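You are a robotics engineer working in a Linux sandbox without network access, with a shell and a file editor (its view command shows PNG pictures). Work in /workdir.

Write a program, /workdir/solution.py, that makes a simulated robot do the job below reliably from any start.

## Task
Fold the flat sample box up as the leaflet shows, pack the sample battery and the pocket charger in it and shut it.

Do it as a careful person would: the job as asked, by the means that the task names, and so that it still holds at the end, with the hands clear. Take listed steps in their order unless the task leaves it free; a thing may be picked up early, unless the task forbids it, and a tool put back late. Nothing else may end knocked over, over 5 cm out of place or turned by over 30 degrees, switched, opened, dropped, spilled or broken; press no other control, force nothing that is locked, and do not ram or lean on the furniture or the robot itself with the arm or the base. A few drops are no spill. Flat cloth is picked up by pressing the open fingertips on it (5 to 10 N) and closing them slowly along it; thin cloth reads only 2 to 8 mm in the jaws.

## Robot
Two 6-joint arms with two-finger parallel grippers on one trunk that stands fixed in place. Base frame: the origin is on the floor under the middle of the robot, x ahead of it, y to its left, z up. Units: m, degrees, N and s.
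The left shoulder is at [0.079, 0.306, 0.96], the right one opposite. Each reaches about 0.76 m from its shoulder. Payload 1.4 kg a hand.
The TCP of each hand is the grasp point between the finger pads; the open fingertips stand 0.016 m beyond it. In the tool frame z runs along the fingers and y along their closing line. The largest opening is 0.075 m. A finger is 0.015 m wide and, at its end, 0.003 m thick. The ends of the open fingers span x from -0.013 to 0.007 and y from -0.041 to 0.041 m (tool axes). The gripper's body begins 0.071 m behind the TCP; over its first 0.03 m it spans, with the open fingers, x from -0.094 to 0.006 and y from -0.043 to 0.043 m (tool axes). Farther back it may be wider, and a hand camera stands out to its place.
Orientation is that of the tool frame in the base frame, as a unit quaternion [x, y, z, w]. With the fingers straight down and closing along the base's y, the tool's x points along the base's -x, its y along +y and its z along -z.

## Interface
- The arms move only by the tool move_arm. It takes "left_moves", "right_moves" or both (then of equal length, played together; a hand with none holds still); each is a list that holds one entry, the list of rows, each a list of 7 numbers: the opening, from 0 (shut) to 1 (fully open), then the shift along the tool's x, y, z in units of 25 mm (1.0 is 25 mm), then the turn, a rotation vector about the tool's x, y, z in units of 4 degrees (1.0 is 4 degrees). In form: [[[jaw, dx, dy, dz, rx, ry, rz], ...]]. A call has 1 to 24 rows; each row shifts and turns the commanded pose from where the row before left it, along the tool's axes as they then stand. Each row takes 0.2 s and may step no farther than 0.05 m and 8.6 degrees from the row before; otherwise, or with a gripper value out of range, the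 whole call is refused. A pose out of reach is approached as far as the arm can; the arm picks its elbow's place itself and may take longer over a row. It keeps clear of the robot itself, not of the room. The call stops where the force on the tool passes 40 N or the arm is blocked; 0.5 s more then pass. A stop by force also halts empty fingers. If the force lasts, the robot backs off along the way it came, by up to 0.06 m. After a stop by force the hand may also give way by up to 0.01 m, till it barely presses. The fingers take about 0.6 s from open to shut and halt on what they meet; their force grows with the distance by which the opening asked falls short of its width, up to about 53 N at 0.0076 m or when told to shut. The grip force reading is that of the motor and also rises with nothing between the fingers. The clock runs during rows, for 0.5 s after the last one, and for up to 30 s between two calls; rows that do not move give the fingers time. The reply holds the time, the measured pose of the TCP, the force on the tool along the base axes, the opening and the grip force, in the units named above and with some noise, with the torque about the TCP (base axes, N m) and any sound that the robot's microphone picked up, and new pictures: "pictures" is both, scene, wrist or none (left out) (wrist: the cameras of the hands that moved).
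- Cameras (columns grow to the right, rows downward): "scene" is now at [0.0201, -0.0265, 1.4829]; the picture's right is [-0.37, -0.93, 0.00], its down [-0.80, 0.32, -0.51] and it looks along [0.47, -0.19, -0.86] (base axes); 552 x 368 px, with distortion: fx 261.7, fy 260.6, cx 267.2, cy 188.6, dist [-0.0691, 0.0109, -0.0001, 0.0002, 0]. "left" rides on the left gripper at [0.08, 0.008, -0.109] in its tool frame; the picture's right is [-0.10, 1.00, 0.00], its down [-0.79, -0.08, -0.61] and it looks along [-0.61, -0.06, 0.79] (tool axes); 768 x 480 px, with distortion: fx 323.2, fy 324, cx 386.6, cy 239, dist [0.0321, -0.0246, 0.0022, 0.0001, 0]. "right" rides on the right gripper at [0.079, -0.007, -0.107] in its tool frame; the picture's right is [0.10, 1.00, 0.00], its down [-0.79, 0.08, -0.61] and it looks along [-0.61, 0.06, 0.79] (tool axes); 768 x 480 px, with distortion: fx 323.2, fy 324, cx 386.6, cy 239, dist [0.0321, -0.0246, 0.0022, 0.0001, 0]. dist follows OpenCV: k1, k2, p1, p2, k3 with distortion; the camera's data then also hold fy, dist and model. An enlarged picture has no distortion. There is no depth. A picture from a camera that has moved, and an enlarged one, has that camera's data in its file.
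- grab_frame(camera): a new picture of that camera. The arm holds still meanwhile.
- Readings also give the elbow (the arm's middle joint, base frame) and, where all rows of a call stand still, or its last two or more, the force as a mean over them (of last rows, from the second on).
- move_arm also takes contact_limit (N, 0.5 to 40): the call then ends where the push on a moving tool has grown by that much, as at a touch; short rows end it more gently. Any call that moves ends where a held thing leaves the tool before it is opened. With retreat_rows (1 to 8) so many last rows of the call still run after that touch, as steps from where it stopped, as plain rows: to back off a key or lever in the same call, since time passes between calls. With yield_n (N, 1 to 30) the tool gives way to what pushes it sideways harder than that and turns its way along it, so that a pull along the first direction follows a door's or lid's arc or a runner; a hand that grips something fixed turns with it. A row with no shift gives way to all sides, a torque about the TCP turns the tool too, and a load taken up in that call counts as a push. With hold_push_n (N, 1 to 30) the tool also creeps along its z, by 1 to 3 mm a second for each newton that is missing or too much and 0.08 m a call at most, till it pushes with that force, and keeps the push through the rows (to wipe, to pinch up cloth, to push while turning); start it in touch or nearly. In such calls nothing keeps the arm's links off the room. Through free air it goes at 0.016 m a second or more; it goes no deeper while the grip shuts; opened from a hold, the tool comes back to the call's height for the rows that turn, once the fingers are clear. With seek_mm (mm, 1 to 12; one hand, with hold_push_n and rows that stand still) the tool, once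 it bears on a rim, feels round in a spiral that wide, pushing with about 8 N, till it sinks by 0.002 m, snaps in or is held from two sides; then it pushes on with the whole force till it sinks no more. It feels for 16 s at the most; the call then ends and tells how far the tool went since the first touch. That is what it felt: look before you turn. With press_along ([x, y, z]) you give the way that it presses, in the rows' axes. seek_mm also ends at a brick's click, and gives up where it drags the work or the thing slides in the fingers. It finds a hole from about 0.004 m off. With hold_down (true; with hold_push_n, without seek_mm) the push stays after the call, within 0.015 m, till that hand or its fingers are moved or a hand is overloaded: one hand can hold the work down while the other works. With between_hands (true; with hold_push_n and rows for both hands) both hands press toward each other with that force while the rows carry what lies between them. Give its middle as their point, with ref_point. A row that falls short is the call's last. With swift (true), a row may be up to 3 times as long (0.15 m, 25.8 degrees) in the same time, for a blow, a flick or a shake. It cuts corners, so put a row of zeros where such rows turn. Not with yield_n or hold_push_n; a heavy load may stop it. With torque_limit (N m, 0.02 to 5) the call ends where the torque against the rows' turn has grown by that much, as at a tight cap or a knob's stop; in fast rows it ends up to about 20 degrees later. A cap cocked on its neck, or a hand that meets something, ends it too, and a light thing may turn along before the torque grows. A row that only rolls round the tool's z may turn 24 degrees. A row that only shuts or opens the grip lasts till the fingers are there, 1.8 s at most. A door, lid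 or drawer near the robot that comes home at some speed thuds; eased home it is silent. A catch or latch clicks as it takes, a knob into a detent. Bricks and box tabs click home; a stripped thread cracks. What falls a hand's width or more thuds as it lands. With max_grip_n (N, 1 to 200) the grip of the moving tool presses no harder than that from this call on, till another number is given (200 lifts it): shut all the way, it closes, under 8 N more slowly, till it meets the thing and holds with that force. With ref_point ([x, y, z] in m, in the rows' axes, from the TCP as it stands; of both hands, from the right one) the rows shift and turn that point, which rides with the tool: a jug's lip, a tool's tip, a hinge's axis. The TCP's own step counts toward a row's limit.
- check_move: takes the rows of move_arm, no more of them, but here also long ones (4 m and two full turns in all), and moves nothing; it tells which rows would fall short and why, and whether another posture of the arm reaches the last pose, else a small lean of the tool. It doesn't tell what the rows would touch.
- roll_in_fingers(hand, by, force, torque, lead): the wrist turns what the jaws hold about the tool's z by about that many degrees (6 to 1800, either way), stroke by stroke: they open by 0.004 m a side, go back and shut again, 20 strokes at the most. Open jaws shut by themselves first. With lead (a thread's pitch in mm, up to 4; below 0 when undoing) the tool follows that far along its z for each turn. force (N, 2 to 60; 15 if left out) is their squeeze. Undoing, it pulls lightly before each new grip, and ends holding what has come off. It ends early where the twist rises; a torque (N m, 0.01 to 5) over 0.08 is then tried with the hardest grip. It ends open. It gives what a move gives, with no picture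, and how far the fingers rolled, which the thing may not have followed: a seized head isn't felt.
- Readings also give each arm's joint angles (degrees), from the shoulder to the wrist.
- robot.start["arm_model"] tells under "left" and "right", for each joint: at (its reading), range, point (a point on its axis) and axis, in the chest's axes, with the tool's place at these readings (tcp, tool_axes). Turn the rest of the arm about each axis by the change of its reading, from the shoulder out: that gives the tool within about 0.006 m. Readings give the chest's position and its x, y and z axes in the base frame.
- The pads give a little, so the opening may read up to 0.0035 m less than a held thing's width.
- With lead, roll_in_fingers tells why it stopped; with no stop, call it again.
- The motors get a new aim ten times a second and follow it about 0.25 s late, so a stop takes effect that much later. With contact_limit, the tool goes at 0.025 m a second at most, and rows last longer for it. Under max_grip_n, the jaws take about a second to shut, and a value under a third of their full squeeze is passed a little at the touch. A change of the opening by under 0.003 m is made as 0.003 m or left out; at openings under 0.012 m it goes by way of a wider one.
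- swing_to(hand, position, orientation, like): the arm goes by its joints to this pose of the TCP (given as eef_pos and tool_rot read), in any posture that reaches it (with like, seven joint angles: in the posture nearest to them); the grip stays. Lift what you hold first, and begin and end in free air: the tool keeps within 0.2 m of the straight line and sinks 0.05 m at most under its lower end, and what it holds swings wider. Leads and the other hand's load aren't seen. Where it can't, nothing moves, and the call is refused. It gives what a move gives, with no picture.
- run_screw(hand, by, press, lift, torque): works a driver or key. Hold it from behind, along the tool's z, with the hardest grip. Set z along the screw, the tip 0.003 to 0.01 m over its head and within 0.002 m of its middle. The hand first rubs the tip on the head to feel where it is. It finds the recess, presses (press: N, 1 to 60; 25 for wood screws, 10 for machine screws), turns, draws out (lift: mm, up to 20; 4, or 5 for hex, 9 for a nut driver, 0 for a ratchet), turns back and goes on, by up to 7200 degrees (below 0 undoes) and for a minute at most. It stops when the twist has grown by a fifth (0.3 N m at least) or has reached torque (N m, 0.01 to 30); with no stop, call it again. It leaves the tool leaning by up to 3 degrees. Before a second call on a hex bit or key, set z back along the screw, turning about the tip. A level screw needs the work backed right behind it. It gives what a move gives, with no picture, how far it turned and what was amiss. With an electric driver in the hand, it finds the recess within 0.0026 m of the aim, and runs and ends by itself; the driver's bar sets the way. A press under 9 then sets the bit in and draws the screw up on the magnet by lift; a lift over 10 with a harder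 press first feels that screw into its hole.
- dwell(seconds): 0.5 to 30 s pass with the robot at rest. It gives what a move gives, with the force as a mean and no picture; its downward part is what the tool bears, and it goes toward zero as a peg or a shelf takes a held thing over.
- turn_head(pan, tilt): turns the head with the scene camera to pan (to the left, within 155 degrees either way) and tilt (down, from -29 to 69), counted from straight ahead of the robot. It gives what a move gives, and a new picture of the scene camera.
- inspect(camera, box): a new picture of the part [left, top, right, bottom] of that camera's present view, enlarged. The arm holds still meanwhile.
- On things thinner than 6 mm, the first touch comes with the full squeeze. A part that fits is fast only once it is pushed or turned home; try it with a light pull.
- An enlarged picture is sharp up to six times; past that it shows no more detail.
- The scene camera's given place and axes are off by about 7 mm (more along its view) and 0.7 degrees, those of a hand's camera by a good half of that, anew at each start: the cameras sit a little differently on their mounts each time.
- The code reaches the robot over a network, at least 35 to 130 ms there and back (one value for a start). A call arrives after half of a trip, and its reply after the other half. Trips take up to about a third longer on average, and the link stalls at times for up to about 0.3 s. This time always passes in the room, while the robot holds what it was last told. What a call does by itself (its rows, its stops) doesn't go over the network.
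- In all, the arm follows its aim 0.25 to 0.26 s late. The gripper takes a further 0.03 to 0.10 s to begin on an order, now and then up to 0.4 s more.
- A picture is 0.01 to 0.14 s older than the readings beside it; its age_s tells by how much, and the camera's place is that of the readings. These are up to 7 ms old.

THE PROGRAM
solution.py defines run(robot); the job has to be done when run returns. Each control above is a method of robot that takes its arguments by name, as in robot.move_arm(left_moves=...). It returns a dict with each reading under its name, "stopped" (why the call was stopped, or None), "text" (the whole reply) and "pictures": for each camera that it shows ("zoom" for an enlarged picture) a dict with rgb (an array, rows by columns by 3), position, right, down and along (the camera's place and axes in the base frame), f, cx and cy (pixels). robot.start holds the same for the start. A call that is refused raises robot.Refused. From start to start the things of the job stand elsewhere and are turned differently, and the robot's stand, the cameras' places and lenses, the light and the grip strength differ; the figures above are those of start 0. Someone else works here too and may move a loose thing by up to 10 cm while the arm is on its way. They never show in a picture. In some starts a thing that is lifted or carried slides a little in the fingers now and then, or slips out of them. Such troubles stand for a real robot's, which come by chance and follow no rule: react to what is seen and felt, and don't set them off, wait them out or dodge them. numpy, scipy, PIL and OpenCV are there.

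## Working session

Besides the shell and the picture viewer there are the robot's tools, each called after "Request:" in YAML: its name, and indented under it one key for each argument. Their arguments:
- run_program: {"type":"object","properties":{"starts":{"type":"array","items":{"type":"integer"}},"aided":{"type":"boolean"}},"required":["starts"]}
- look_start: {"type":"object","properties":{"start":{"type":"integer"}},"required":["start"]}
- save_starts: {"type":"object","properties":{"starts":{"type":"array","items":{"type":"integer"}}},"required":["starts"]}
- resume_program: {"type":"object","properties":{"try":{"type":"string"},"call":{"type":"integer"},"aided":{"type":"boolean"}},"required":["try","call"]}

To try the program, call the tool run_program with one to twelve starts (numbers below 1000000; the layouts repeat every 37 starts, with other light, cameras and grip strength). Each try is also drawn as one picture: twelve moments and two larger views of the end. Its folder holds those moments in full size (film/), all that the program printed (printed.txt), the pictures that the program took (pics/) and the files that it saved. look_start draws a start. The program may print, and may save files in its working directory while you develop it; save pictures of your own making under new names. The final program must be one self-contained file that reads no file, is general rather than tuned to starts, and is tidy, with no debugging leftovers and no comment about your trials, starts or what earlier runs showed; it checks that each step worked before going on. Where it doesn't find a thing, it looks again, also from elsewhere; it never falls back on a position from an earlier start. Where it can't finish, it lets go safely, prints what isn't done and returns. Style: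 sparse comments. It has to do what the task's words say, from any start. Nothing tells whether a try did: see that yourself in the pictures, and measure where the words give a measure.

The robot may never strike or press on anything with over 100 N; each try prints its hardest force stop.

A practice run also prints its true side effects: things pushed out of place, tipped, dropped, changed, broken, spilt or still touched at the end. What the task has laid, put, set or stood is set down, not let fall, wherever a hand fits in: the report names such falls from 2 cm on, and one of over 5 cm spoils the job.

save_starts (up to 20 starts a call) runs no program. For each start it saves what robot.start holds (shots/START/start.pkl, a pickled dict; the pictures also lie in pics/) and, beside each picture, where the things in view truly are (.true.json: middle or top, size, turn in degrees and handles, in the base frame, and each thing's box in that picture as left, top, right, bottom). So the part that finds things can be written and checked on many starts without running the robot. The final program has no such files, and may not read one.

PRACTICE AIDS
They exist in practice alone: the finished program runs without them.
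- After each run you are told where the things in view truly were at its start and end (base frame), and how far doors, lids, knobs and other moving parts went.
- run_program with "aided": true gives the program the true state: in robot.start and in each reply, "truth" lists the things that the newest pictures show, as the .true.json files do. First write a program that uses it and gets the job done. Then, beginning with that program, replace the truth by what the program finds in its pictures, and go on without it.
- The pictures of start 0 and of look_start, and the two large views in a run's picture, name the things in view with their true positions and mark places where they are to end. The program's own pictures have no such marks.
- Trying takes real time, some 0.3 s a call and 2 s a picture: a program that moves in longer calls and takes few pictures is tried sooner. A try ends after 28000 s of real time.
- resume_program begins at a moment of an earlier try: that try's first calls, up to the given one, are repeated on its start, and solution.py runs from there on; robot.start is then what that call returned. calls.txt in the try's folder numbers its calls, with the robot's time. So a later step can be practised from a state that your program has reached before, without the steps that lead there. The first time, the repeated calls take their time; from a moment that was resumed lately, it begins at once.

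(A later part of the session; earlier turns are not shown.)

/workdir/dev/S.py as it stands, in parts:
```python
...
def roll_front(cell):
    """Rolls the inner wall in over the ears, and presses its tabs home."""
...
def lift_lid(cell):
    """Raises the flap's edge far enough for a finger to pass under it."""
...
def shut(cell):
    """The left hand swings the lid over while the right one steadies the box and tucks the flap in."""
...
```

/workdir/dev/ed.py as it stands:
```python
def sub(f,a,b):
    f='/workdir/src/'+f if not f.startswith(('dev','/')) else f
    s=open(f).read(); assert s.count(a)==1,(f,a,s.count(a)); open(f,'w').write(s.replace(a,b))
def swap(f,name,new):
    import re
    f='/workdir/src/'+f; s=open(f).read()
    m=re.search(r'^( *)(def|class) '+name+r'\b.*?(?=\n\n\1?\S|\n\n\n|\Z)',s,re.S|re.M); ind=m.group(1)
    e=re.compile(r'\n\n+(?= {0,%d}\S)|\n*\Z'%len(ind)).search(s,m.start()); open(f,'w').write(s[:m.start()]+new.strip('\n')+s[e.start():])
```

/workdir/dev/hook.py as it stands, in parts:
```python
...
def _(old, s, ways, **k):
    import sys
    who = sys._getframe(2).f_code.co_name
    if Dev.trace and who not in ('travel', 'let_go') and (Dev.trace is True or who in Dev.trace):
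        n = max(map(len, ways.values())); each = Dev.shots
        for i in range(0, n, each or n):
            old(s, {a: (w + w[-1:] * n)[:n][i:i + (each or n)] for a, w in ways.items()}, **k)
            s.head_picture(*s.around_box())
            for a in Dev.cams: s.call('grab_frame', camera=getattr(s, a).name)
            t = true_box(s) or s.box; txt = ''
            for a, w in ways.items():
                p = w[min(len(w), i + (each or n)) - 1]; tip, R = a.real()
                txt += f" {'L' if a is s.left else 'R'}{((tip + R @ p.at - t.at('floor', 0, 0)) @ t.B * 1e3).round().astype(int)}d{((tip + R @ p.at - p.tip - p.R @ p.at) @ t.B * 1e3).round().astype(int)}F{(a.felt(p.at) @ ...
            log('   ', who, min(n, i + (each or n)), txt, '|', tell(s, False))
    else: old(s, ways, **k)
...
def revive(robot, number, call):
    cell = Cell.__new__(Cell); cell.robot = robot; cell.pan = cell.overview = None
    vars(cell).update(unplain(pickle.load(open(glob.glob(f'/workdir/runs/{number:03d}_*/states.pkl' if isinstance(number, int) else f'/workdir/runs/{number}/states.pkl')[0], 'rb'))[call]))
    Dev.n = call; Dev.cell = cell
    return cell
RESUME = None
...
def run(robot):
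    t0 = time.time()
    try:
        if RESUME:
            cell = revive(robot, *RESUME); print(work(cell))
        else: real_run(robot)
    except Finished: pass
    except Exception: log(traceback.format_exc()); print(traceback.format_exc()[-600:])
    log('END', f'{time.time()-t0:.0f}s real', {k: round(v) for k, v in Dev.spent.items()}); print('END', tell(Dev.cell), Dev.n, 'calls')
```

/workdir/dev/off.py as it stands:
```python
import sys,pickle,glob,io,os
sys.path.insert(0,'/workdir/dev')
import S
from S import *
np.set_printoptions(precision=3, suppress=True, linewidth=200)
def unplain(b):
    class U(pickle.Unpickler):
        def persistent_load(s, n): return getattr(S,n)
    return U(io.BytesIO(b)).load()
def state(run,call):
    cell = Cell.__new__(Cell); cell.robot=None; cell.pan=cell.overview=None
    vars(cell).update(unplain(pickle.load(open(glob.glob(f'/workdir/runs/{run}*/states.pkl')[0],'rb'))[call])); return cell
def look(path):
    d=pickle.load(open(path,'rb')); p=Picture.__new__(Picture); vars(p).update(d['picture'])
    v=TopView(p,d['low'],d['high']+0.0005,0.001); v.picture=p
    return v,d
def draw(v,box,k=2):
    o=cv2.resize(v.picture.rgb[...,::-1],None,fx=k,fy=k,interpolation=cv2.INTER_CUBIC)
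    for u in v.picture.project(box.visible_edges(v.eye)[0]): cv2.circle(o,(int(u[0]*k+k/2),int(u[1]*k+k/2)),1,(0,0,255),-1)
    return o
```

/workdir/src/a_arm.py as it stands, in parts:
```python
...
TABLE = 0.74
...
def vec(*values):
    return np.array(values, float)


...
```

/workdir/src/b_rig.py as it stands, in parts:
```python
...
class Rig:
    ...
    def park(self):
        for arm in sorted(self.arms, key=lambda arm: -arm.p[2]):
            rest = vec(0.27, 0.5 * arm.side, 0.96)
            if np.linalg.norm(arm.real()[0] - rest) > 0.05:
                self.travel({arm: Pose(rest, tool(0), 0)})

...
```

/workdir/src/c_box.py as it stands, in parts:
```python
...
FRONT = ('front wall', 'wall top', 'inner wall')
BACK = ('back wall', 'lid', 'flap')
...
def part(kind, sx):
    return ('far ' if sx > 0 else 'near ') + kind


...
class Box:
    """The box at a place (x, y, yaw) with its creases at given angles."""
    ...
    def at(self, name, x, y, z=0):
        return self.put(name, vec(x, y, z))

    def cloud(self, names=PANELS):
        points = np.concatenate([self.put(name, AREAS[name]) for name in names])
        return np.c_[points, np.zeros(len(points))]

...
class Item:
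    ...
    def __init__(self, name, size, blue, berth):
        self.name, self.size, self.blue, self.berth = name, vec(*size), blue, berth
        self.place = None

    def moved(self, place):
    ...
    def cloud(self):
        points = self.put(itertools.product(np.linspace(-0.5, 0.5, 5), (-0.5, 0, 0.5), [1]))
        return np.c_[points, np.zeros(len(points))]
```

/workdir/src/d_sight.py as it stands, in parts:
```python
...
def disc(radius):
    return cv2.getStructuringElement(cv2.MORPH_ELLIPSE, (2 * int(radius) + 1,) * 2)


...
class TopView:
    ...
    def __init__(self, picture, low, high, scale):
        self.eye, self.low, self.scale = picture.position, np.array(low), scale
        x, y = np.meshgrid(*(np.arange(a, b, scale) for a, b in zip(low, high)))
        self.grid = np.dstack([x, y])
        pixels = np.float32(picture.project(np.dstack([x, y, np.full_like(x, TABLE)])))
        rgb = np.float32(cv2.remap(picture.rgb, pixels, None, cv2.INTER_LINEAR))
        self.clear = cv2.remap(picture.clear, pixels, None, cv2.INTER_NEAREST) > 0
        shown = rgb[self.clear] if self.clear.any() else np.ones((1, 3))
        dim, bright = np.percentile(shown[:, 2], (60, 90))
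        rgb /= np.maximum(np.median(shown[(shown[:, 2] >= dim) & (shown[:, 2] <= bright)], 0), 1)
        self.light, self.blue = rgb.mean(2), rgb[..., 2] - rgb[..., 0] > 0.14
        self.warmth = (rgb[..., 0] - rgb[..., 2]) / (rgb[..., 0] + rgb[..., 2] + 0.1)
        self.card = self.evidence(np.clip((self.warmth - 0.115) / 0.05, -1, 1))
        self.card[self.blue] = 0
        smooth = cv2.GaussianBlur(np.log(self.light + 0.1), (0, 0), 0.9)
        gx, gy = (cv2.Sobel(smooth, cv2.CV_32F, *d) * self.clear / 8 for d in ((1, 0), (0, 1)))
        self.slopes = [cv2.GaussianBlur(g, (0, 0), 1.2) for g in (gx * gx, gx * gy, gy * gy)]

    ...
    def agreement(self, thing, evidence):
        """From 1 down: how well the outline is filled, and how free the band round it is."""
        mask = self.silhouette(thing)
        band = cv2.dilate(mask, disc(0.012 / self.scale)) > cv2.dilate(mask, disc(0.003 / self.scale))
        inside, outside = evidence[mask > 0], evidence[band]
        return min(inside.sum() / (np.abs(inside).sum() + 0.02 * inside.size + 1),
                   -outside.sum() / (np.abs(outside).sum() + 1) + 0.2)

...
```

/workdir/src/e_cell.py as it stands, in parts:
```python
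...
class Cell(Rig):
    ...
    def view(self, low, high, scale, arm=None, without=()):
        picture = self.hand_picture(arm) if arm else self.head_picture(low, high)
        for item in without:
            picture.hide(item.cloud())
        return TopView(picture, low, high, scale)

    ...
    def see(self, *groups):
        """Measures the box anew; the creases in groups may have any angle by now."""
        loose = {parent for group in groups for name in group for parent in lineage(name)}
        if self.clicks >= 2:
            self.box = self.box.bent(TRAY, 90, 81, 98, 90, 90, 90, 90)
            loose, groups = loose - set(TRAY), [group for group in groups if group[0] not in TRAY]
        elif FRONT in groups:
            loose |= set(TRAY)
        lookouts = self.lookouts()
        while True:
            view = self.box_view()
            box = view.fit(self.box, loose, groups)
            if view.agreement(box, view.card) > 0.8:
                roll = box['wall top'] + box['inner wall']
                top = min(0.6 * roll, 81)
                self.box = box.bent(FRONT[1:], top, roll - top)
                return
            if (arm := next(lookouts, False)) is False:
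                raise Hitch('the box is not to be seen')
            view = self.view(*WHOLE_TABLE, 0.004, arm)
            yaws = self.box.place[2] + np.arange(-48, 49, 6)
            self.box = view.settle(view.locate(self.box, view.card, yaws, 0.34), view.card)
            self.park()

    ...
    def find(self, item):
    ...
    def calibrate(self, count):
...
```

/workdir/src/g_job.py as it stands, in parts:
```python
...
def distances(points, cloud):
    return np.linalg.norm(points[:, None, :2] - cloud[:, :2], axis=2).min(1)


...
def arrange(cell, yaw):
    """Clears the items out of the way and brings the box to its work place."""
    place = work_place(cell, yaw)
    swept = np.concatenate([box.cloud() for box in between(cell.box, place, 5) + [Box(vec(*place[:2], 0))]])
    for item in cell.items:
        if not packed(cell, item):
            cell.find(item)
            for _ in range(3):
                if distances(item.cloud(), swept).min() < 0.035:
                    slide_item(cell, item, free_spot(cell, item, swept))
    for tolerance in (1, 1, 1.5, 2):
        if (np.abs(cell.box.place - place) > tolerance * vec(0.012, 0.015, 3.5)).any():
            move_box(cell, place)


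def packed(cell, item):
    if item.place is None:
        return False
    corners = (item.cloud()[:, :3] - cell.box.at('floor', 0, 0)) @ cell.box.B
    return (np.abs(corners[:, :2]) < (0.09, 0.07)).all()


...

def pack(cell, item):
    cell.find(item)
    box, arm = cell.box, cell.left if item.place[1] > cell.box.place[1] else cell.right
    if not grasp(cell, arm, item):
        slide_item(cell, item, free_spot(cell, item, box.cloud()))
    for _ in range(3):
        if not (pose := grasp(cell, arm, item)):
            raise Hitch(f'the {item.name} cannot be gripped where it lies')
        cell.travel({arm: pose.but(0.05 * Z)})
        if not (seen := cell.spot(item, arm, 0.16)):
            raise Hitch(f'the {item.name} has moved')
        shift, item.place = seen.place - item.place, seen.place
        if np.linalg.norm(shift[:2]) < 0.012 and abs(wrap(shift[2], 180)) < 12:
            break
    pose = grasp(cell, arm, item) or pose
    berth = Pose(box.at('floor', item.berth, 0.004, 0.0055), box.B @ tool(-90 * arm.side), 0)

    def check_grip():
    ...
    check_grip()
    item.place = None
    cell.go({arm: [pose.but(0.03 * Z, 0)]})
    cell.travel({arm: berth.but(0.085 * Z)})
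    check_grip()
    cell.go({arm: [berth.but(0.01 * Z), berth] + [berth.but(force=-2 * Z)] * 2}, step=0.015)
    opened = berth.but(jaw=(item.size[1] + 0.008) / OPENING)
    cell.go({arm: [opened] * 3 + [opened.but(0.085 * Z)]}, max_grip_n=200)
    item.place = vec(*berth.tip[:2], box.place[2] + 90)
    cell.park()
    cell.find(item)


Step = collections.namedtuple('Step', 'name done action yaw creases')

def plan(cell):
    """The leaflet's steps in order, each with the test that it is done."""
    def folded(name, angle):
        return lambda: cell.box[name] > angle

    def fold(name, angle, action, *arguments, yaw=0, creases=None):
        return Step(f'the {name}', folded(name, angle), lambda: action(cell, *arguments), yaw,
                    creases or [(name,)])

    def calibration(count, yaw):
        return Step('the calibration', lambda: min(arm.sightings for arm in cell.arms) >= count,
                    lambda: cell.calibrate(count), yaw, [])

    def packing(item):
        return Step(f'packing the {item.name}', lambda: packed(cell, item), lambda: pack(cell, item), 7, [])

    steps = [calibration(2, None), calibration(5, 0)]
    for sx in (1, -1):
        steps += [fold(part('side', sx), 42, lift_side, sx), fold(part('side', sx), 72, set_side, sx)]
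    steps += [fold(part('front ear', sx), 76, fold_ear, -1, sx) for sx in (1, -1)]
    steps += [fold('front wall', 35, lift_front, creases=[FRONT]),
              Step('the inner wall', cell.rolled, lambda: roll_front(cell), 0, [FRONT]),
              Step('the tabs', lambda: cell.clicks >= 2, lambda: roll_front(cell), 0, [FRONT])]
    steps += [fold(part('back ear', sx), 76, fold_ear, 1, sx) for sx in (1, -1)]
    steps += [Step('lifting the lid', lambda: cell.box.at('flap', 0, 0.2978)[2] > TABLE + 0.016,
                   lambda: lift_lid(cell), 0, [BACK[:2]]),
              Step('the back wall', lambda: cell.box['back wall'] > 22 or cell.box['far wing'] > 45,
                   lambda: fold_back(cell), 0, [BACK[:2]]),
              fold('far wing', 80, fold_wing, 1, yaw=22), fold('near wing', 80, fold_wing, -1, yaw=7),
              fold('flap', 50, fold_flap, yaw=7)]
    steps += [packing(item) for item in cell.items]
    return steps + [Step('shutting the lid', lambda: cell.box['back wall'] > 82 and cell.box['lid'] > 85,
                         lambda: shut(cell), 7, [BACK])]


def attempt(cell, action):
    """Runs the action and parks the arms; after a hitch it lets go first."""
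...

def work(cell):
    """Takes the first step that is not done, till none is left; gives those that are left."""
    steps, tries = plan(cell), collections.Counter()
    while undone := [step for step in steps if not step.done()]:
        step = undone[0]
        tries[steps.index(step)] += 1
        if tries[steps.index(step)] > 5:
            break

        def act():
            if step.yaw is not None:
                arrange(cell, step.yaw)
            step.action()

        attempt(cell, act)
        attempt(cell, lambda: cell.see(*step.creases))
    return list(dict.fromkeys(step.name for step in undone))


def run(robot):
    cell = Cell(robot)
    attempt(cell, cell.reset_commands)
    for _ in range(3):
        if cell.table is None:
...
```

```bash
cd /workdir && cut -c1-250 runs/048_start5/log.txt | sed 's/S+[=~][0-9]* S-[=~][0-9]* FE+[=~][0-9]* FE-[=~][0-9]* fr[=~][0-9]* top[=~][0-9]* in[=~][0-9]*//'
```

```text
[463 0s] ===== packing the battery
[465 1274s] find battery [ 0.303  0.355 40.375] err(-5,-9,0) z0.748 tilt0
[466 1274s] find charger [ 0.466 -0.313  8.125] err(-1,-10,-1) z0.749 tilt0
[478 1300s] find battery [ 0.362 -0.046 99.25 ] err(2,-10,3) z0.751 tilt0
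[479 1300s] see box 0.396 -0.037 6 err(-1,-8,0.4)  BE+~92 BE-~92 bk~24 lid=17(est 21) flap=60(est 54) W+~91 W-=90 1s
[479 1300s] ===== packing the charger
[493 1322s] find charger [ 0.431 -0.04  95.875] err(1,-10,-0) z0.752 tilt0
[494 1322s] see box 0.396 -0.037 6 err(-1,-8,0.4)  BE+~92 BE-~92 bk~24 lid=17(est 21) flap=60(est 54) W+~91 W-=90 1s
[494 1322s] ===== shutting the lid
[501 1340s]     shut 2  R[  -1 -127   43]d[ 0 -1  0]F[0 0 0]w0.0 | box 0.396 -0.038 6 err(-1,-7,0.4) S+=90 S-=90 fr=90 top=81 in=99 BE+=90 BE-=90 bk=90 lid=52 flap=60 W+=90 W-=90
[503 1343s]     shut 4  R[ -4 -80 142]d[-3 -1 -1]F[1 0 0]w0.0 | box 0.396 -0.038 6 err(-1,-7,0.4) S+=90 S-=90 fr=90 top=81 in=99 BE+=90 BE-=90 bk=90 lid=52 flap=60 W+=90 W-=90
[508 1352s]     shut 2  L[ -3  73 116]d[ 0  0 -3]F[-1  2  1]w74.8 | box 0.396 -0.039 6 err(-1,-6,0.4) S+=90 S-=90 fr=90 top=81 in=99 BE+=90 BE-=90 bk=87 lid=82 flap=95 W+=90 W-=90
[510 1354s]     shut 2  R[ -8 -52  57]d[ -7  -6 -11]F[ 0  1 -3]w0.0 | box 0.396 -0.039 6 err(-1,-6,0.4) S+=90 S-=90 fr=90 top=81 in=99 BE+=90 BE-=90 bk=89 lid=94 flap=86 W+=90 W-=90
[512 1355s]     shut 4  R[ -5 -47  63]d[-4 -1 -4]F[ 0 -1  1]w0.0 | box 0.396 -0.039 6 err(-1,-6,0.4) S+=90 S-=90 fr=90 top=81 in=99 BE+=90 BE-=90 bk=89 lid=94 flap=86 W+=90 W-=90
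[514 1357s]     shut 5  R[ -1 -56  90]d[0 1 1]F[0 0 0]w22.1 | box 0.396 -0.039 6 err(-1,-6,0.4) S+=90 S-=90 fr=90 top=81 in=99 BE+=90 BE-=90 bk=88 lid=93 flap=87 W+=90 W-=90
[516 1359s]     shut 2  R[ -1 -56  63]d[0 1 3]F[ 0  0 -2]w22.1 | box 0.396 -0.039 6 err(-1,-6,0.4) S+=90 S-=90 fr=90 top=81 in=99 BE+=90 BE-=90 bk=88 lid=93 flap=87 W+=90 W-=90
[518 1360s]     shut 4  R[ -3 -56  61]d[-1  1  1]F[  0   0 -13]w21.9 | box 0.396 -0.039 6 err(-1,-6,0.4) S+=90 S-=90 fr=90 top=81 in=99 BE+=90 BE-=90 bk=88 lid=93 flap=87 W+=90 W-=90
[520 1361s]     shut 6  R[ -3 -56  61]d[-1  0  1]F[  0   0 -13]w22.1 | box 0.396 -0.039 6 err(-1,-6,0.4) S+=90 S-=90 fr=90 top=81 in=99 BE+=90 BE-=90 bk=88 lid=93 flap=87 W+=90 W-=90
[522 1364s]     shut 8  R[ -4 -58 105]d[-2 -1 -5]F[0 0 2]w22.1 | box 0.396 -0.039 6 err(-1,-6,0.4) S+=90 S-=90 fr=90 top=81 in=99 BE+=90 BE-=90 bk=88 lid=93 flap=87 W+=90 W-=90
[526 1378s] see box 0.396 -0.039 6 err(-0,-10,0.4)  BE+~92 BE-~92 bk~87 lid~94 flap~105 W+~91 W-~92 2s
[526 1378s] ===== lifting the lid
[526 1378s] move_box [ 0.39  -0.048  0.   ]
[533 1395s] agreement 0.82
[533 1395s] see box 0.408 -0.020 1 err(-1,-10,0.3)  BE+~92 BE-~92 bk~87 lid~94 flap~105 W+~91 W-~92 1s
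[533 1395s] move_box [ 0.39  -0.048  0.   ]
[540 1412s] agreement 0.79
[542 1412s] agreement 0.80
[546 1415s] agreement 0.80
[550 1418s] agreement 0.79
[554 1423s] agreement 0.80
[558 1428s] agreement 0.80
[558 1428s] HITCH ('the box is not to be seen',) see:937 < move_box:1521 < arrange:1546
[558 1428s] see box 0.411 -0.015 1 err(0,-13,0.5)  BE+~92 BE-~92 bk~87 lid~94 flap~105 W+~91 W-~92 14s
[561 1430s] agreement 0.80
[561 1430s] see box 0.411 -0.015 1 err(-1,-9,0.7)  BE+~92 BE-~92 bk~88 lid~94 flap~105 W+~91 W-~92 1s
[561 1430s] ===== lifting the lid
[561 1430s] move_box [ 0.39  -0.048  0.   ]
[568 1447s] agreement 0.80
[570 1447s] agreement 0.80
[574 1450s] agreement 0.80
[578 1454s] agreement 0.80
[578 1454s] see box 0.411 -0.015 1 err(-0,-8,1.2)  BE+~92 BE-~92 bk~88 lid~94 flap~105 W+~91 W-~92 7s
[578 1454s] move_box [ 0.39  -0.048  0.   ]
[585 1470s] agreement 0.80
[587 1470s] agreement 0.80
[591 1473s] agreement 0.80
[595 1477s] agreement 0.80
[595 1477s] see box 0.411 -0.015 1 err(0,-8,1.6)  BE+~92 BE-~92 bk~88 lid~94 flap~105 W+~91 W-~92 8s
[595 1477s] move_box [ 0.39  -0.048  0.   ]
[602 1493s] agreement 0.80
[602 1493s] see box 0.411 -0.015 1 err(-0,-8,0.7)  BE+~92 BE-~92 bk~88 lid~94 flap~105 W+~91 W-~92 1s
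[615 1536s] agreement 0.79
[617 1536s] agreement 0.78
[621 1541s] agreement 0.79
[625 1545s] agreement 0.79
[629 1550s] agreement 0.77
[633 1556s] agreement 0.79
[633 1556s] HITCH ('the box is not to be seen',) see:937 < attempt:1647
[633 1556s] see box 0.411 -0.015 1 err(17,3,1.8)  BE+~92 BE-~92 bk~88 lid~94 flap~105 W+~91 W-~92 20s
[635 1558s] ===== lifting the lid
[662 1574s] HITCH ('the battery is not to be seen',) find:965 < arrange:1540 < act:1666 < attempt:1647
[666 1577s] agreement 0.82
[666 1577s] see box 0.429 0.000 3 err(-1,-8,0.2)  BE+~92 BE-~92 bk~88 lid~93 flap~105 W+~91 W-~92 2s
[666 1577s] ===== lifting the lid
[685 1585s] find battery [ 0.434  0.157 98.75 ] err(62,168,9) z0.751 tilt0
[685 1585s] slide_item battery [0.436 0.356]
[687 1589s] HITCH ('the battery has moved',) slide_item:1476 < arrange:1543 < act:1666 < attempt:1647
[695 1599s] agreement 0.82
[695 1599s] see box 0.429 0.000 3 err(-1,-8,0.2)  BE+~92 BE-~92 bk~88 lid~93 flap~105 W+~91 W-~92 2s
[695 1599s] ===== lifting the lid
[715 1607s] find battery [ 0.437  0.143 91.875] err(65,154,2) z0.751 tilt0
[715 1607s] slide_item battery [0.436 0.356]
[717 1611s] HITCH ('the battery has moved',) slide_item:1476 < arrange:1543 < act:1666 < attempt:1647
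[725 1620s] agreement 0.82
[725 1620s] see box 0.429 0.000 3 err(-1,-8,0.2)  BE+~92 BE-~92 bk~88 lid~93 flap~105 W+~91 W-~92 2s
[725 1620s] END 335s real {'turn_head': 28, 'inspect': 45, 'move_arm': 206, 'grab_frame': 17, 'swing_to': 4, 'dwell': 13}
```

```bash
cd /workdir && cat > dev/u4.py <<'P'
from off import *
v,d=look('../runs/048_start5/look0526.pkl'); b=Box(*d['after']); print(v.agreement(b,v.card))
v2,d2=look('../runs/048_start5/look0666.pkl'); b2=Box(*d2['after'])
cv2.imwrite('../pics/s.png',np.hstack([draw(v,b,1.5),cv2.resize(cv2.imread(sorted(glob.glob('../runs/048_start5/film/*'))[-2]),(828,552))]))
P
cd dev && python3 u4.py; sed -n '1,400p' ../runs/048_start5/calls.txt | awk '$1>=666 && $1<=686' | tr '\n' ';'
```

```text
0.9000762Traceback (most recent call last):
  File "/workdir/dev/u4.py", line 4, in <module>
    cv2.imwrite('../pics/s.png',np.hstack([draw(v,b,1.5),cv2.resize(cv2.imread(sorted(glob.glob('../runs/048_start5/film/*'))[-2]),(828,552))]))
                                ~~~~~~~~~^^^^^^^^^^^^^^^^^^^^^^^^^^^^^^^^^^^^^^^^^^^^^^^^^^^^^^^^^^^^^^^^^^^^^^^^^^^^^^^^^^^^^^^^^^^^^^^^^^^^^^
    return _nx.concatenate(arrs, 1, dtype=dtype, casting=casting)
           ~~~~~~~~~~~~~~~^^^^^^^^^^^^^^^^^^^^^^^^^^^^^^^^^^^^^^^
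ValueError: all the input array dimensions except for the concatenation axis must match exactly, but along dimension 0, the array at index 0 has size 558 and the array at index 1 has size 552
```

View /workdir/pics/s.png

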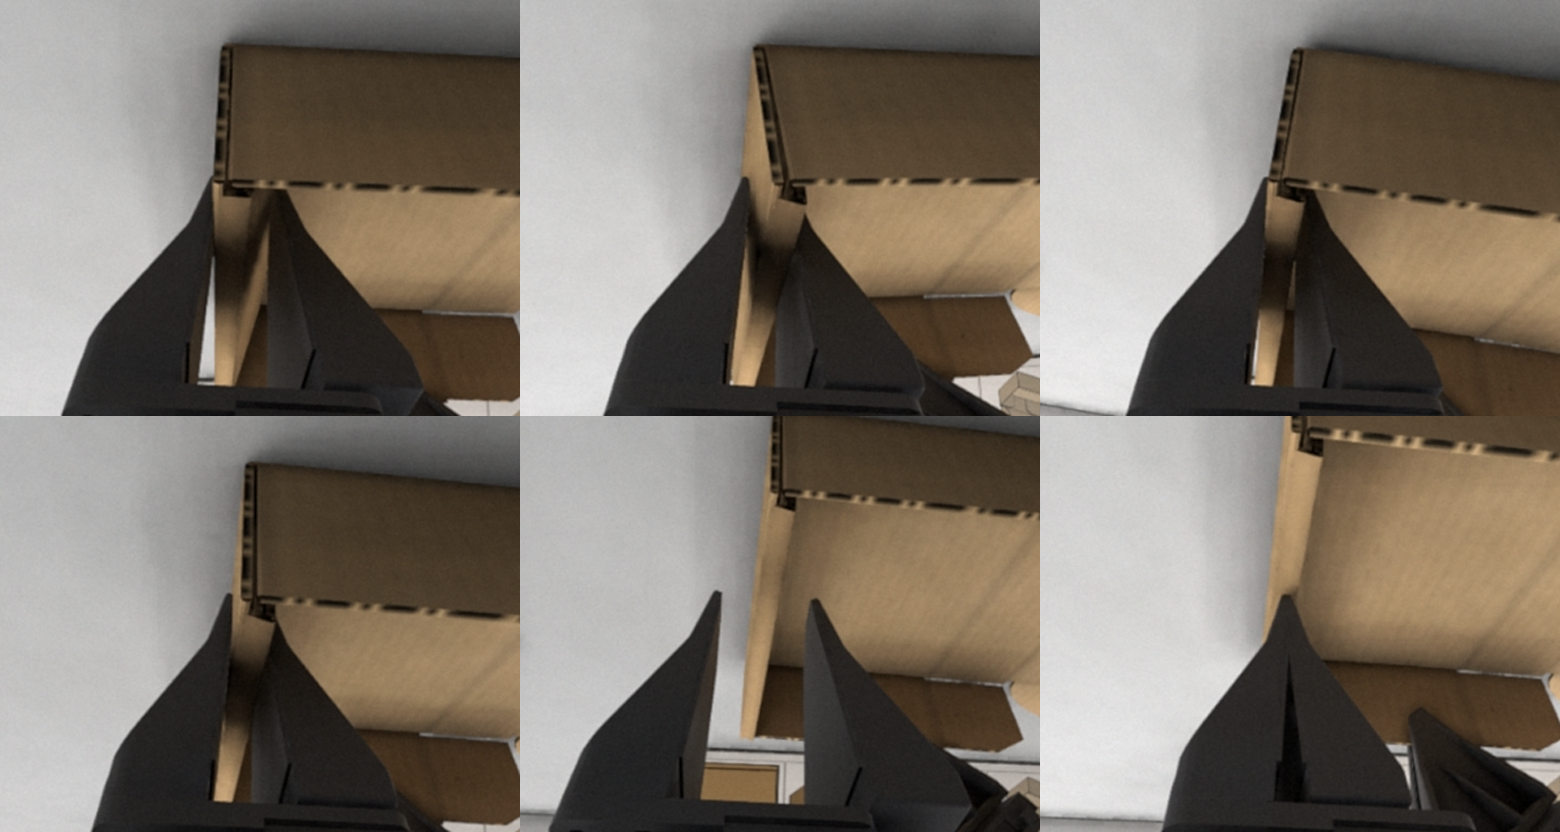

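```bash
cd /workdir && cat > dev/u4.py <<'P'
from off import *
v,d=look('../runs/048_start5/look0526.pkl'); b=Box(*d['after'])
v2,d2=look('../runs/048_start5/look0666.pkl'); b2=Box(*d2['after'])
fs=sorted(glob.glob('../runs/048_start5/pics/*left.png'))+sorted(glob.glob('../runs/048_start5/pics/*right.png')); print([os.path.basename(f) for f in fs])
L=[f for f in fs if 'left' in f]
ims=[draw(v,b,1.5),draw(v2,b2,1.5),cv2.imread(L[-1]),cv2.imread(L[-2])]
ims=[cv2.resize(i,(720,480)) for i in ims]
cv2.imwrite('../pics/s.png',np.vstack([np.hstack(ims[:2]),np.hstack(ims[2:])]))
P
cd dev && python3 u4.py
```

```text
['529_left.png', '613_left.png', '688_left.png', '713_left.png', '714_left.png', '715_left.png', '716_left.png', '743_left.png', '744_left.png', '745_left.png', '746_left.png', '748_left.png', '773_left.png', '774_left.png', '775_left.png', '776_left.png', '778_left.png', '543_right.png', '617_right.png', '692_right.png', '719_right.png', '720_right.png', '721_right.png', '722_right.png']
```

View /workdir/pics/s.png

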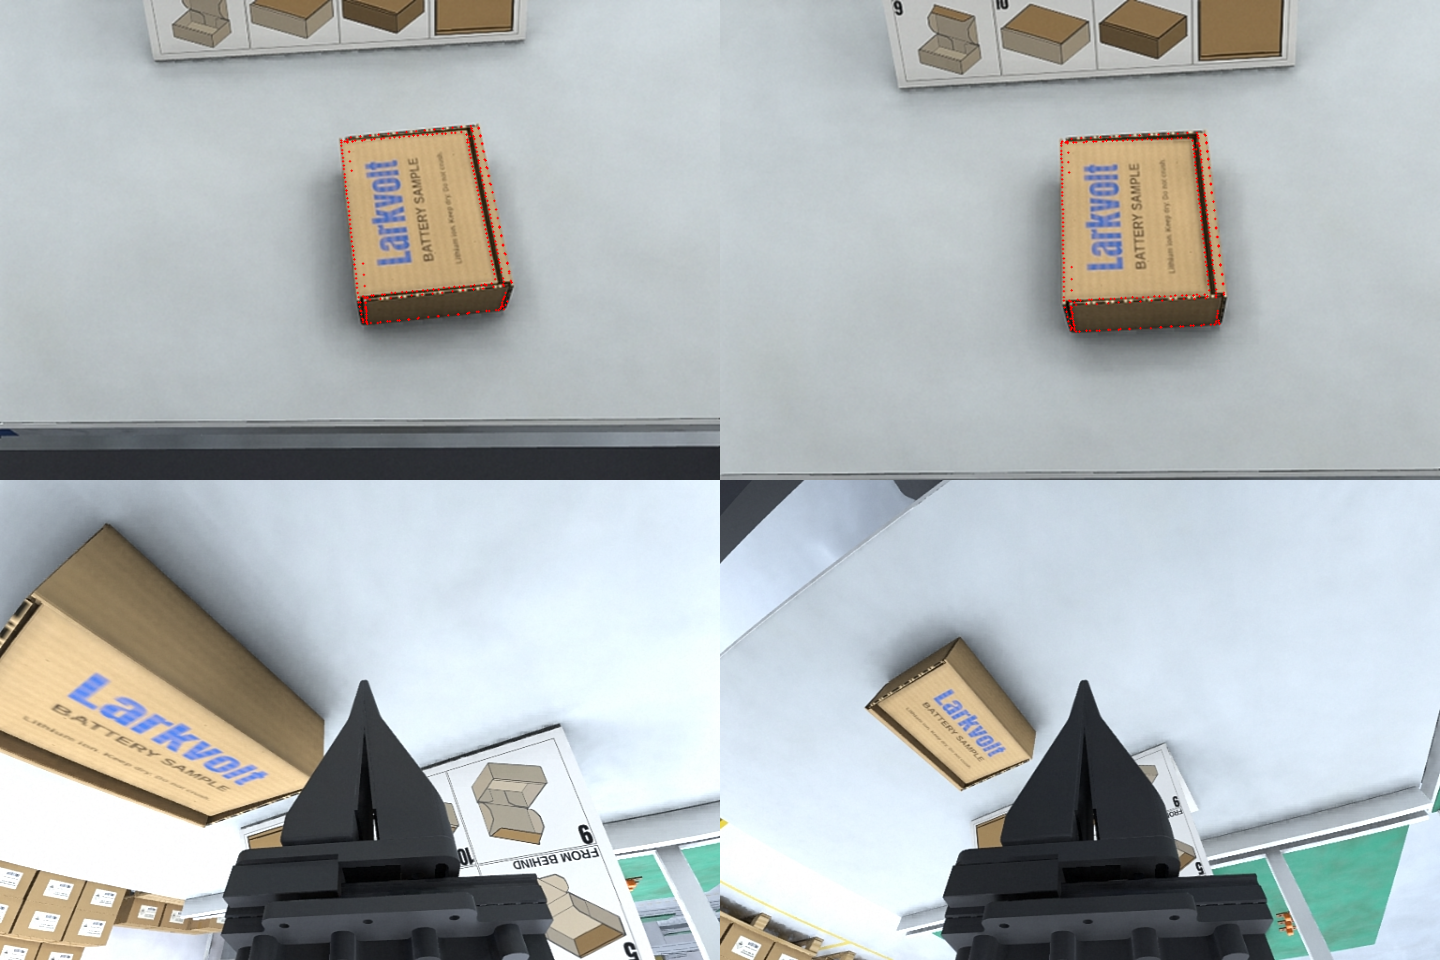

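```bash
cd /workdir && python3 - <<'P'
import sys; sys.path.insert(0,'dev')
from ed import *
sub('d_sight.py',"        self.card[self.blue] = 0\n","        self.card[cv2.dilate(np.uint8(self.blue), disc(0.003 / scale)) > 0] = 0\n")
sub('e_cell.py',"if view.agreement(box, view.card) > 0.8:","if view.agreement(box, view.card) > 0.78:")
sub('c_box.py',"        self.place = None\n","        self.place, self.packed = None, False\n")
swap('g_job.py','packed','''
def in_box(cell, item):
    corners = (item.cloud()[:, :3] - cell.box.at('floor', 0, 0)) @ cell.box.B
    return (np.abs(corners[:, :2]) < (0.09, 0.07)).all()
''')
sub('g_job.py',"        if not packed(cell, item):\n","        if not item.packed:\n")
sub('g_job.py',"""    for item in cell.items:
        if not item.packed:
            cell.find(item)
            for _ in range(3):
                if distances(item.cloud(), swept).min() < 0.035:
""","""    for item in cell.items:
        if not item.packed:
            cell.find(item)
            for _ in range(3):
                if distances(item.cloud(), swept).min() < 0.035 and not in_box(cell, item):
""")
sub('g_job.py',"""def pack(cell, item):
    cell.find(item)
""","""def pack(cell, item):
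    if not in_box(cell, item):
        carry_in(cell, item)
        cell.park()
        cell.find(item)
    item.packed = in_box(cell, item)


def carry_in(cell, item):
""")
sub('g_job.py',"""    item.place = vec(*berth.tip[:2], box.place[2] + 90)
    cell.park()
    cell.find(item)
""","""    item.place = vec(*berth.tip[:2], box.place[2] + 90)
""")
swap('g_job.py','plan','''
def plan(cell):
    """The leaflet's steps in stages; a stage is over once its last step is done."""
    def fold(name, angle, action, *arguments, yaw=0, creases=None):
        return Step(f'the {name}', lambda: cell.box[name] > angle, lambda: action(cell, *arguments),
                    yaw, creases or [(name,)])

    def calibration(count, yaw):
        return Step('the calibration', lambda: min(arm.sightings for arm in cell.arms) >= count,
                    lambda: cell.calibrate(count), yaw, [])

    def packing(item):
        return Step(f'packing the {item.name}', lambda: item.packed, lambda: pack(cell, item), 7, [])

    def lid_lifted():
        return cell.box.at('flap', 0, 0.2978)[2] > TABLE + 0.016

    def closed():
        return all(cell.box[name] > angle for name, angle in zip(BACK, (82, 86, 70)))

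    return [
        [calibration(2, None), calibration(5, 0)],
        [fold(part('side', sx), angle, action, sx) for sx in (1, -1)
         for angle, action in ((42, lift_side), (72, set_side))],
        [fold('far front ear', 76, fold_ear, -1, 1), fold('near front ear', 76, fold_ear, -1, -1),
         fold('front wall', 35, lift_front, creases=[FRONT]),
         Step('the inner wall', lambda: cell.clicks >= 2, lambda: roll_front(cell), 0, [FRONT])],
        [fold('far back ear', 76, fold_ear, 1, 1), fold('near back ear', 76, fold_ear, 1, -1)],
        [Step('lifting the lid', lid_lifted, lambda: lift_lid(cell), 0, [BACK[:2]]),
         fold('back wall', 22, fold_back, creases=[BACK[:2]])],
        [fold('far wing', 80, fold_wing, 1, yaw=22), fold('near wing', 80, fold_wing, -1, yaw=7),
         fold('flap', 48, fold_flap, yaw=7), *map(packing, cell.items),
         Step('shutting the lid', closed, lambda: shut(cell), 7, [BACK, ('far wing',), ('near wing',)])]]
''')
swap('g_job.py','work','''
def work(cell):
    """Takes the first step of each stage that is not done; gives the steps that are left."""
    stages = plan(cell)
    while stages:
        tries = collections.Counter()
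        while not stages[0][-1].done():
            undone = [step for step in stages[0] if not step.done()]
            step = undone[0]
            tries[step.action] += 1
            if tries[step.action] > 6:
                return list(dict.fromkeys(step.name for step in sum(stages[1:], undone)))

            def act():
                if step.yaw is not None:
                    arrange(cell, step.yaw)
                step.action()

            attempt(cell, act)
            attempt(cell, lambda: cell.see(*step.creases))
        stages.pop(0)
    return []
''')
sub('dev/hook.py',"            cell = revive(robot, *RESUME); print(work(cell))","""            cell = revive(robot, *RESUME)
            for i in cell.items: vars(i).setdefault('packed', False)
            if cell.box['far wing'] > 45: globals()['plan'] = lambda c, p=plan: p(c)[5:]
            print(work(cell))""")
sub('dev/hook.py',"    who = sys._getframe(2).f_code.co_name\n","    who = sys._getframe(2).f_code.co_name; who = 'shut' if who == 'both' else who\n")
P
./build ""
```

```text
(no output)
```

Request:
run_program:
  starts: [2,11,18]
  aided: true

```text
start 2: the program ran to its end; ended at 98 s after 91 calls; force stops 0; side effects: none; picture: runs/049_start2/film.png
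truly, at the start (base frame, m): flat sample box middle [0.42, 0.002, 0.741], turned -169.0 degrees; sample battery middle [0.42, 0.459, 0.748], turned -46.0 degrees; flat sample box inside top [0.42, 0.001, 0.743], turned -169.0 degrees; pocket charger middle [0.31, -0.4, 0.749], turned -129.0 degrees; flat sample box right lid wing middle [0.356, -0.204, 0.741], turned to 0.0 degrees (shut 90.0, open 0.0); flat sample box right back ear middle [0.325, -0.111, 0.741], turned to 0.0 degrees (shut 90.0, open 0.0); flat sample box lid middle [0.456, -0.18, 0.741], turned to -0.0 degrees (shut 90.0, open 0.0); flat sample box back wall middle [0.439, -0.092, 0.741], turned to -0.0 degrees (shut 90.0, open 0.0); flat sample box lid flap middle [0.473, -0.264, 0.741], turned to -0.0 degrees (shut 90.0, open 0.0); flat sample box right side middle [0.306, -0.02, 0.741], turned to -0.0 degrees (shut 90.0, open 0.0); flat sample box left lid wing middle [0.558, -0.163, 0.741], turned to 0.0 degrees (shut 90.0, open 0.0); flat sample box left back ear middle [0.551, -0.066, 0.741], turned to 0.0 degrees (shut 90.0, open 0.0); flat sample box right front ear middle [0.288, 0.071, 0.741], turned to -0.0 degrees (shut 90.0, open 0.0); flat sample box left side middle [0.533, 0.025, 0.741], turned to -0.0 degrees (shut 90.0, open 0.0); flat sample box front wall middle [0.401, 0.096, 0.741], turned to -0.0 degrees (shut 90.0, open 0.0); flat sample box wall top middle [0.395, 0.128, 0.741], turned to -0.0 degrees (shut 90.0, open 0.0)
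truly, at the end (base frame, m): flat sample box middle [0.39, 0.033, 0.742], turned -176.0 degrees; sample battery middle [0.42, 0.459, 0.748], turned -46.0 degrees; flat sample box inside top [0.39, 0.031, 0.743], turned -176.0 degrees; pocket charger middle [0.31, -0.4, 0.749], turned -129.0 degrees; flat sample box lid flap middle [0.41, -0.238, 0.742], turned to 0.0 degrees (shut 90.0, open 0.0); flat sample box inner wall middle [0.378, 0.193, 0.741], turned to 0.0 degrees (shut 90.0, open 0.0); flat sample box right lid wing middle [0.301, -0.163, 0.742], turned to 0.0 degrees (shut 90.0, open 0.0); flat sample box wall top middle [0.381, 0.161, 0.742], turned to -0.0 degrees (shut 90.0, open 0.0); flat sample box lid middle [0.404, -0.153, 0.741], turned to 0.0 degrees (shut 90.0, open 0.0); flat sample box right front ear middle [0.268, 0.117, 0.742], turned to 0.0 degrees (shut 90.0, open 0.0)
truly, parts that move: flat sample box right lid wing turns from 90 (shut) to 0 (open) degrees: 0 at the start, 0 to 0 on the way, 0 at the end; flat sample box right back ear turns from 90 (shut) to 0 (open) degrees: 0 at the start, 0 to 0 on the way, 0 at the end; flat sample box lid turns from 90 (shut) to 0 (open) degrees: -0 at the start, -0 to -0 on the way, 0 at the end; flat sample box back wall turns from 90 (shut) to 0 (open) degrees: -0 at the start, -0 to -0 on the way, -0 at the end; flat sample box lid flap turns from 90 (shut) to 0 (open) degrees: -0 at the start, -0 to -0 on the way, 0 at the end; flat sample box right side turns from 90 (shut) to 0 (open) degrees: -0 at the start, -0 to -0 on the way, 0 at the end; flat sample box left lid wing turns from 90 (shut) to 0 (open) degrees: 0 at the start, 0 to 0 on the way, 0 at the end; flat sample box left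 back ear turns from 90 (shut) to 0 (open) degrees: 0 at the start, 0 to 0 on the way, 0 at the end
Hitch: a pose is out of reach
Hitch: a pose is out of reach
Hitch: a pose is out of reach
Hitch: a pose is out of reach
Hitch: a pose is out of reach
Hitch: a pose is out of reach
Not done: the far side, the near side, the far front ear, the near front ear, the front wall, the inner wall, the far back ear, the near back ear, lifting the lid, the back wall, the far wing, the near wing, the flap, packing the battery, packing the charger, shutting the lid.
END box 0.390 -0.033 -4 err(12,-1,0.6)  91 calls

start 11: the program ran to its end; ended at 124 s after 106 calls; force stops 0; side effects: none; picture: runs/049_start11/film.png
truly, at the start (base frame, m): flat sample box middle [0.477, -0.061, 0.741], turned -6.0 degrees; sample battery middle [0.59, 0.262, 0.748], turned 86.0 degrees; flat sample box inside top [0.477, -0.059, 0.743], turned -6.0 degrees; pocket charger middle [0.574, -0.478, 0.749], turned 84.0 degrees; flat sample box left front ear middle [0.352, -0.142, 0.741], turned to -0.0 degrees (shut 90.0, open 0.0); flat sample box inner wall middle [0.461, -0.22, 0.741], turned to -0.0 degrees (shut 90.0, open 0.0); flat sample box wall top middle [0.464, -0.189, 0.741], turned to -0.0 degrees (shut 90.0, open 0.0); flat sample box front wall middle [0.467, -0.156, 0.741], turned to -0.0 degrees (shut 90.0, open 0.0); flat sample box left side middle [0.361, -0.05, 0.741], turned to -0.0 degrees (shut 90.0, open 0.0); flat sample box right front ear middle [0.582, -0.165, 0.741], turned to -0.0 degrees (shut 90.0, open 0.0); flat sample box left back ear middle [0.371, 0.043, 0.741], turned to 0.0 degrees (shut 90.0, open 0.0); flat sample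 box back wall middle [0.486, 0.034, 0.741], turned to -0.0 degrees (shut 90.0, open 0.0); flat sample box right side middle [0.592, -0.073, 0.741], turned to -0.0 degrees (shut 90.0, open 0.0); flat sample box lid flap middle [0.504, 0.21, 0.741], turned to -0.0 degrees (shut 90.0, open 0.0); flat sample box left lid wing middle [0.393, 0.138, 0.741], turned to 0.0 degrees (shut 90.0, open 0.0); flat sample box right back ear middle [0.601, 0.02, 0.741], turned to 0.0 degrees (shut 90.0, open 0.0)
truly, at the end (base frame, m): flat sample box middle [0.452, -0.055, 0.742], turned -2.0 degrees; sample battery middle [0.52, 0.348, 0.748], turned 87.0 degrees; flat sample box inside top [0.452, -0.053, 0.743], turned -2.0 degrees; pocket charger middle [0.574, -0.478, 0.749], turned 84.0 degrees; flat sample box lid flap middle [0.462, 0.217, 0.742], turned to 0.0 degrees (shut 90.0, open 0.0); flat sample box inner wall middle [0.446, -0.215, 0.741], turned to 0.0 degrees (shut 90.0, open 0.0); flat sample box wall top middle [0.447, -0.183, 0.742], turned to -0.0 degrees (shut 90.0, open 0.0); flat sample box left front ear middle [0.333, -0.143, 0.742], turned to 0.0 degrees (shut 90.0, open 0.0); flat sample box left lid wing middle [0.356, 0.138, 0.742], turned to 0.0 degrees (shut 90.0, open 0.0)
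truly, parts that move: flat sample box left front ear turns from 90 (shut) to 0 (open) degrees: -0 at the start, -0 to -0 on the way, 0 at the end; flat sample box inner wall turns from 90 (shut) to 0 (open) degrees: -0 at the start, -0 to -0 on the way, 0 at the end; flat sample box wall top turns from 90 (shut) to 0 (open) degrees: -0 at the start, -0 to -0 on the way, -0 at the end; flat sample box front wall turns from 90 (shut) to 0 (open) degrees: -0 at the start, -0 to -0 on the way, 0 at the end; flat sample box left side turns from 90 (shut) to 0 (open) degrees: -0 at the start, -0 to -0 on the way, 0 at the end; flat sample box right front ear turns from 90 (shut) to 0 (open) degrees: -0 at the start, -0 to -0 on the way, 0 at the end; flat sample box left back ear turns from 90 (shut) to 0 (open) degrees: 0 at the start, 0 to 0 on the way, 0 at the end; flat sample box back wall turns from 90 (shut) to 0 (open) degrees: -0 at the start, -0 to -0 on the way, -0 at the end
Hitch: a pose is out of reach
Hitch: a pose is out of reach
Hitch: a pose is out of reach
Hitch: a pose is out of reach
Hitch: a pose is out of reach
Hitch: a pose is out of reach
Not done: the far side, the near side, the far front ear, the near front ear, the front wall, the inner wall, the far back ear, the near back ear, lifting the lid, the back wall, the far wing, the near wing, the flap, packing the battery, packing the charger, shutting the lid.
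END box 0.452 -0.055 -2 err(-15,4,0.7)  106 calls

start 18: the program ran to its end; ended at 490 s after 212 calls; force stops 0; side effects: none; picture: runs/049_start18/film.png
truly, at the start (base frame, m): flat sample box middle [0.35, -0.115, 0.741], turned 14.0 degrees; sample battery middle [0.406, 0.219, 0.748], turned 178.0 degrees; flat sample box inside top [0.35, -0.114, 0.743], turned 14.0 degrees; pocket charger middle [0.305, -0.402, 0.749], turned -52.0 degrees; flat sample box lid middle [0.305, 0.065, 0.741], turned to -0.0 degrees (shut 90.0, open 0.0); flat sample box left lid wing middle [0.204, 0.043, 0.741], turned to 0.0 degrees (shut 90.0, open 0.0); flat sample box back wall middle [0.327, -0.022, 0.741], turned to -0.0 degrees (shut 90.0, open 0.0); flat sample box lid flap middle [0.285, 0.149, 0.741], turned to -0.0 degrees (shut 90.0, open 0.0); flat sample box left back ear middle [0.216, -0.053, 0.741], turned to 0.0 degrees (shut 90.0, open 0.0); flat sample box right lid wing middle [0.405, 0.093, 0.741], turned to 0.0 degrees (shut 90.0, open 0.0); flat sample box right back ear middle [0.44, 0.002, 0.741], turned to 0.0 degrees (shut 90.0, open 0.0); flat sample box wall top middle [0.381, -0.24, 0.741], turned to -0.0 degrees (shut 90.0, open 0.0); flat sample box front wall middle [0.373, -0.208, 0.741], turned to -0.0 degrees (shut 90.0, open 0.0); flat sample box left front ear middle [0.261, -0.233, 0.741], turned to -0.0 degrees (shut 90.0, open 0.0); flat sample box inner wall middle [0.389, -0.271, 0.741], turned to -0.0 degrees (shut 90.0, open 0.0); flat sample box left side middle [0.238, -0.143, 0.741], turned to -0.0 degrees (shut 90.0, open 0.0)
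truly, at the end (base frame, m): flat sample box middle [0.347, -0.064, 0.742], turned 3.0 degrees; sample battery middle [0.405, 0.348, 0.748], turned 178.0 degrees; flat sample box inside top [0.347, -0.062, 0.743], turned 3.0 degrees; pocket charger middle [0.305, -0.402, 0.749], turned -52.0 degrees; flat sample box inner wall middle [0.355, -0.224, 0.742], turned to 0.0 degrees (shut 90.0, open 0.0); flat sample box lid flap middle [0.333, 0.208, 0.742], turned to 0.0 degrees (shut 90.0, open 0.0); flat sample box wall top middle [0.354, -0.192, 0.742], turned to -0.0 degrees (shut 90.0, open 0.0); flat sample box left front ear middle [0.236, -0.163, 0.742], turned to 0.0 degrees (shut 90.0, open 0.0); flat sample box front wall middle [0.352, -0.16, 0.742], turned to 0.0 degrees (shut 90.0, open 0.0); flat sample box left lid wing middle [0.234, 0.119, 0.742], turned to 0.0 degrees (shut 90.0, open 0.0); flat sample box right front ear middle [0.444, -0.152, 0.77], turned to -1.3 degrees (shut 90.0, open 0.0); flat sample box lid middle [0.337, 0.122, 0.742], turned to -0.0 degrees (shut 90.0, open 0.0)
truly, parts that move: flat sample box lid turns from 90 (shut) to 0 (open) degrees: -0 at the start, -0 to -0 on the way, -0 at the end; flat sample box left lid wing turns from 90 (shut) to 0 (open) degrees: 0 at the start, 0 to 0 on the way, 0 at the end; flat sample box back wall turns from 90 (shut) to 0 (open) degrees: -0 at the start, -0 to -0 on the way, 0 at the end; flat sample box lid flap turns from 90 (shut) to 0 (open) degrees: -0 at the start, -0 to -0 on the way, 0 at the end; flat sample box left back ear turns from 90 (shut) to 0 (open) degrees: 0 at the start, 0 to 0 on the way, 0 at the end; flat sample box right lid wing turns from 90 (shut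) to 0 (open) degrees: 0 at the start, 0 to 0 on the way, 0 at the end; flat sample box right back ear turns from 90 (shut) to 0 (open) degrees: 0 at the start, -2.5 to 0 on the way, -1.3 at the end; flat sample box wall top turns from 90 (shut) to 0 (open) degrees: -0 at the start, -0.1 to -0 on the way, -0 at the end
Hitch: stopped in row 19 (right hand): the arm was blocked (arm near the robot's body); the commanded pose is now the measured one
Hitch: stopped in row 19 (right hand): the arm was blocked (arm near the robot's body); the commanded pose is now the measured one
Hitch: stopped in row 19 (right hand): the arm was blocked (arm near the robot's body); the commanded pose is now the measured one
Hitch: stopped in row 19 (right hand): the arm was blocked (arm near the robot's body); the commanded pose is now the measured one
Hitch: stopped in row 19 (right hand): the arm was blocked (arm near the robot's body); the commanded pose is now the measured one
Hitch: stopped in row 19 (right hand): the arm was blocked (arm near the robot's body); the commanded pose is now the measured one
Not done: the near side, the far front ear, the near front ear, the front wall, the inner wall, the far back ear, the near back ear, lifting the lid, the back wall, the far wing, the near wing, the flap, packing the battery, packing the charger, shutting the lid.
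END box 0.347 -0.064 3 err(6,8,-0.2) S+~82 S-~3 212 calls
```

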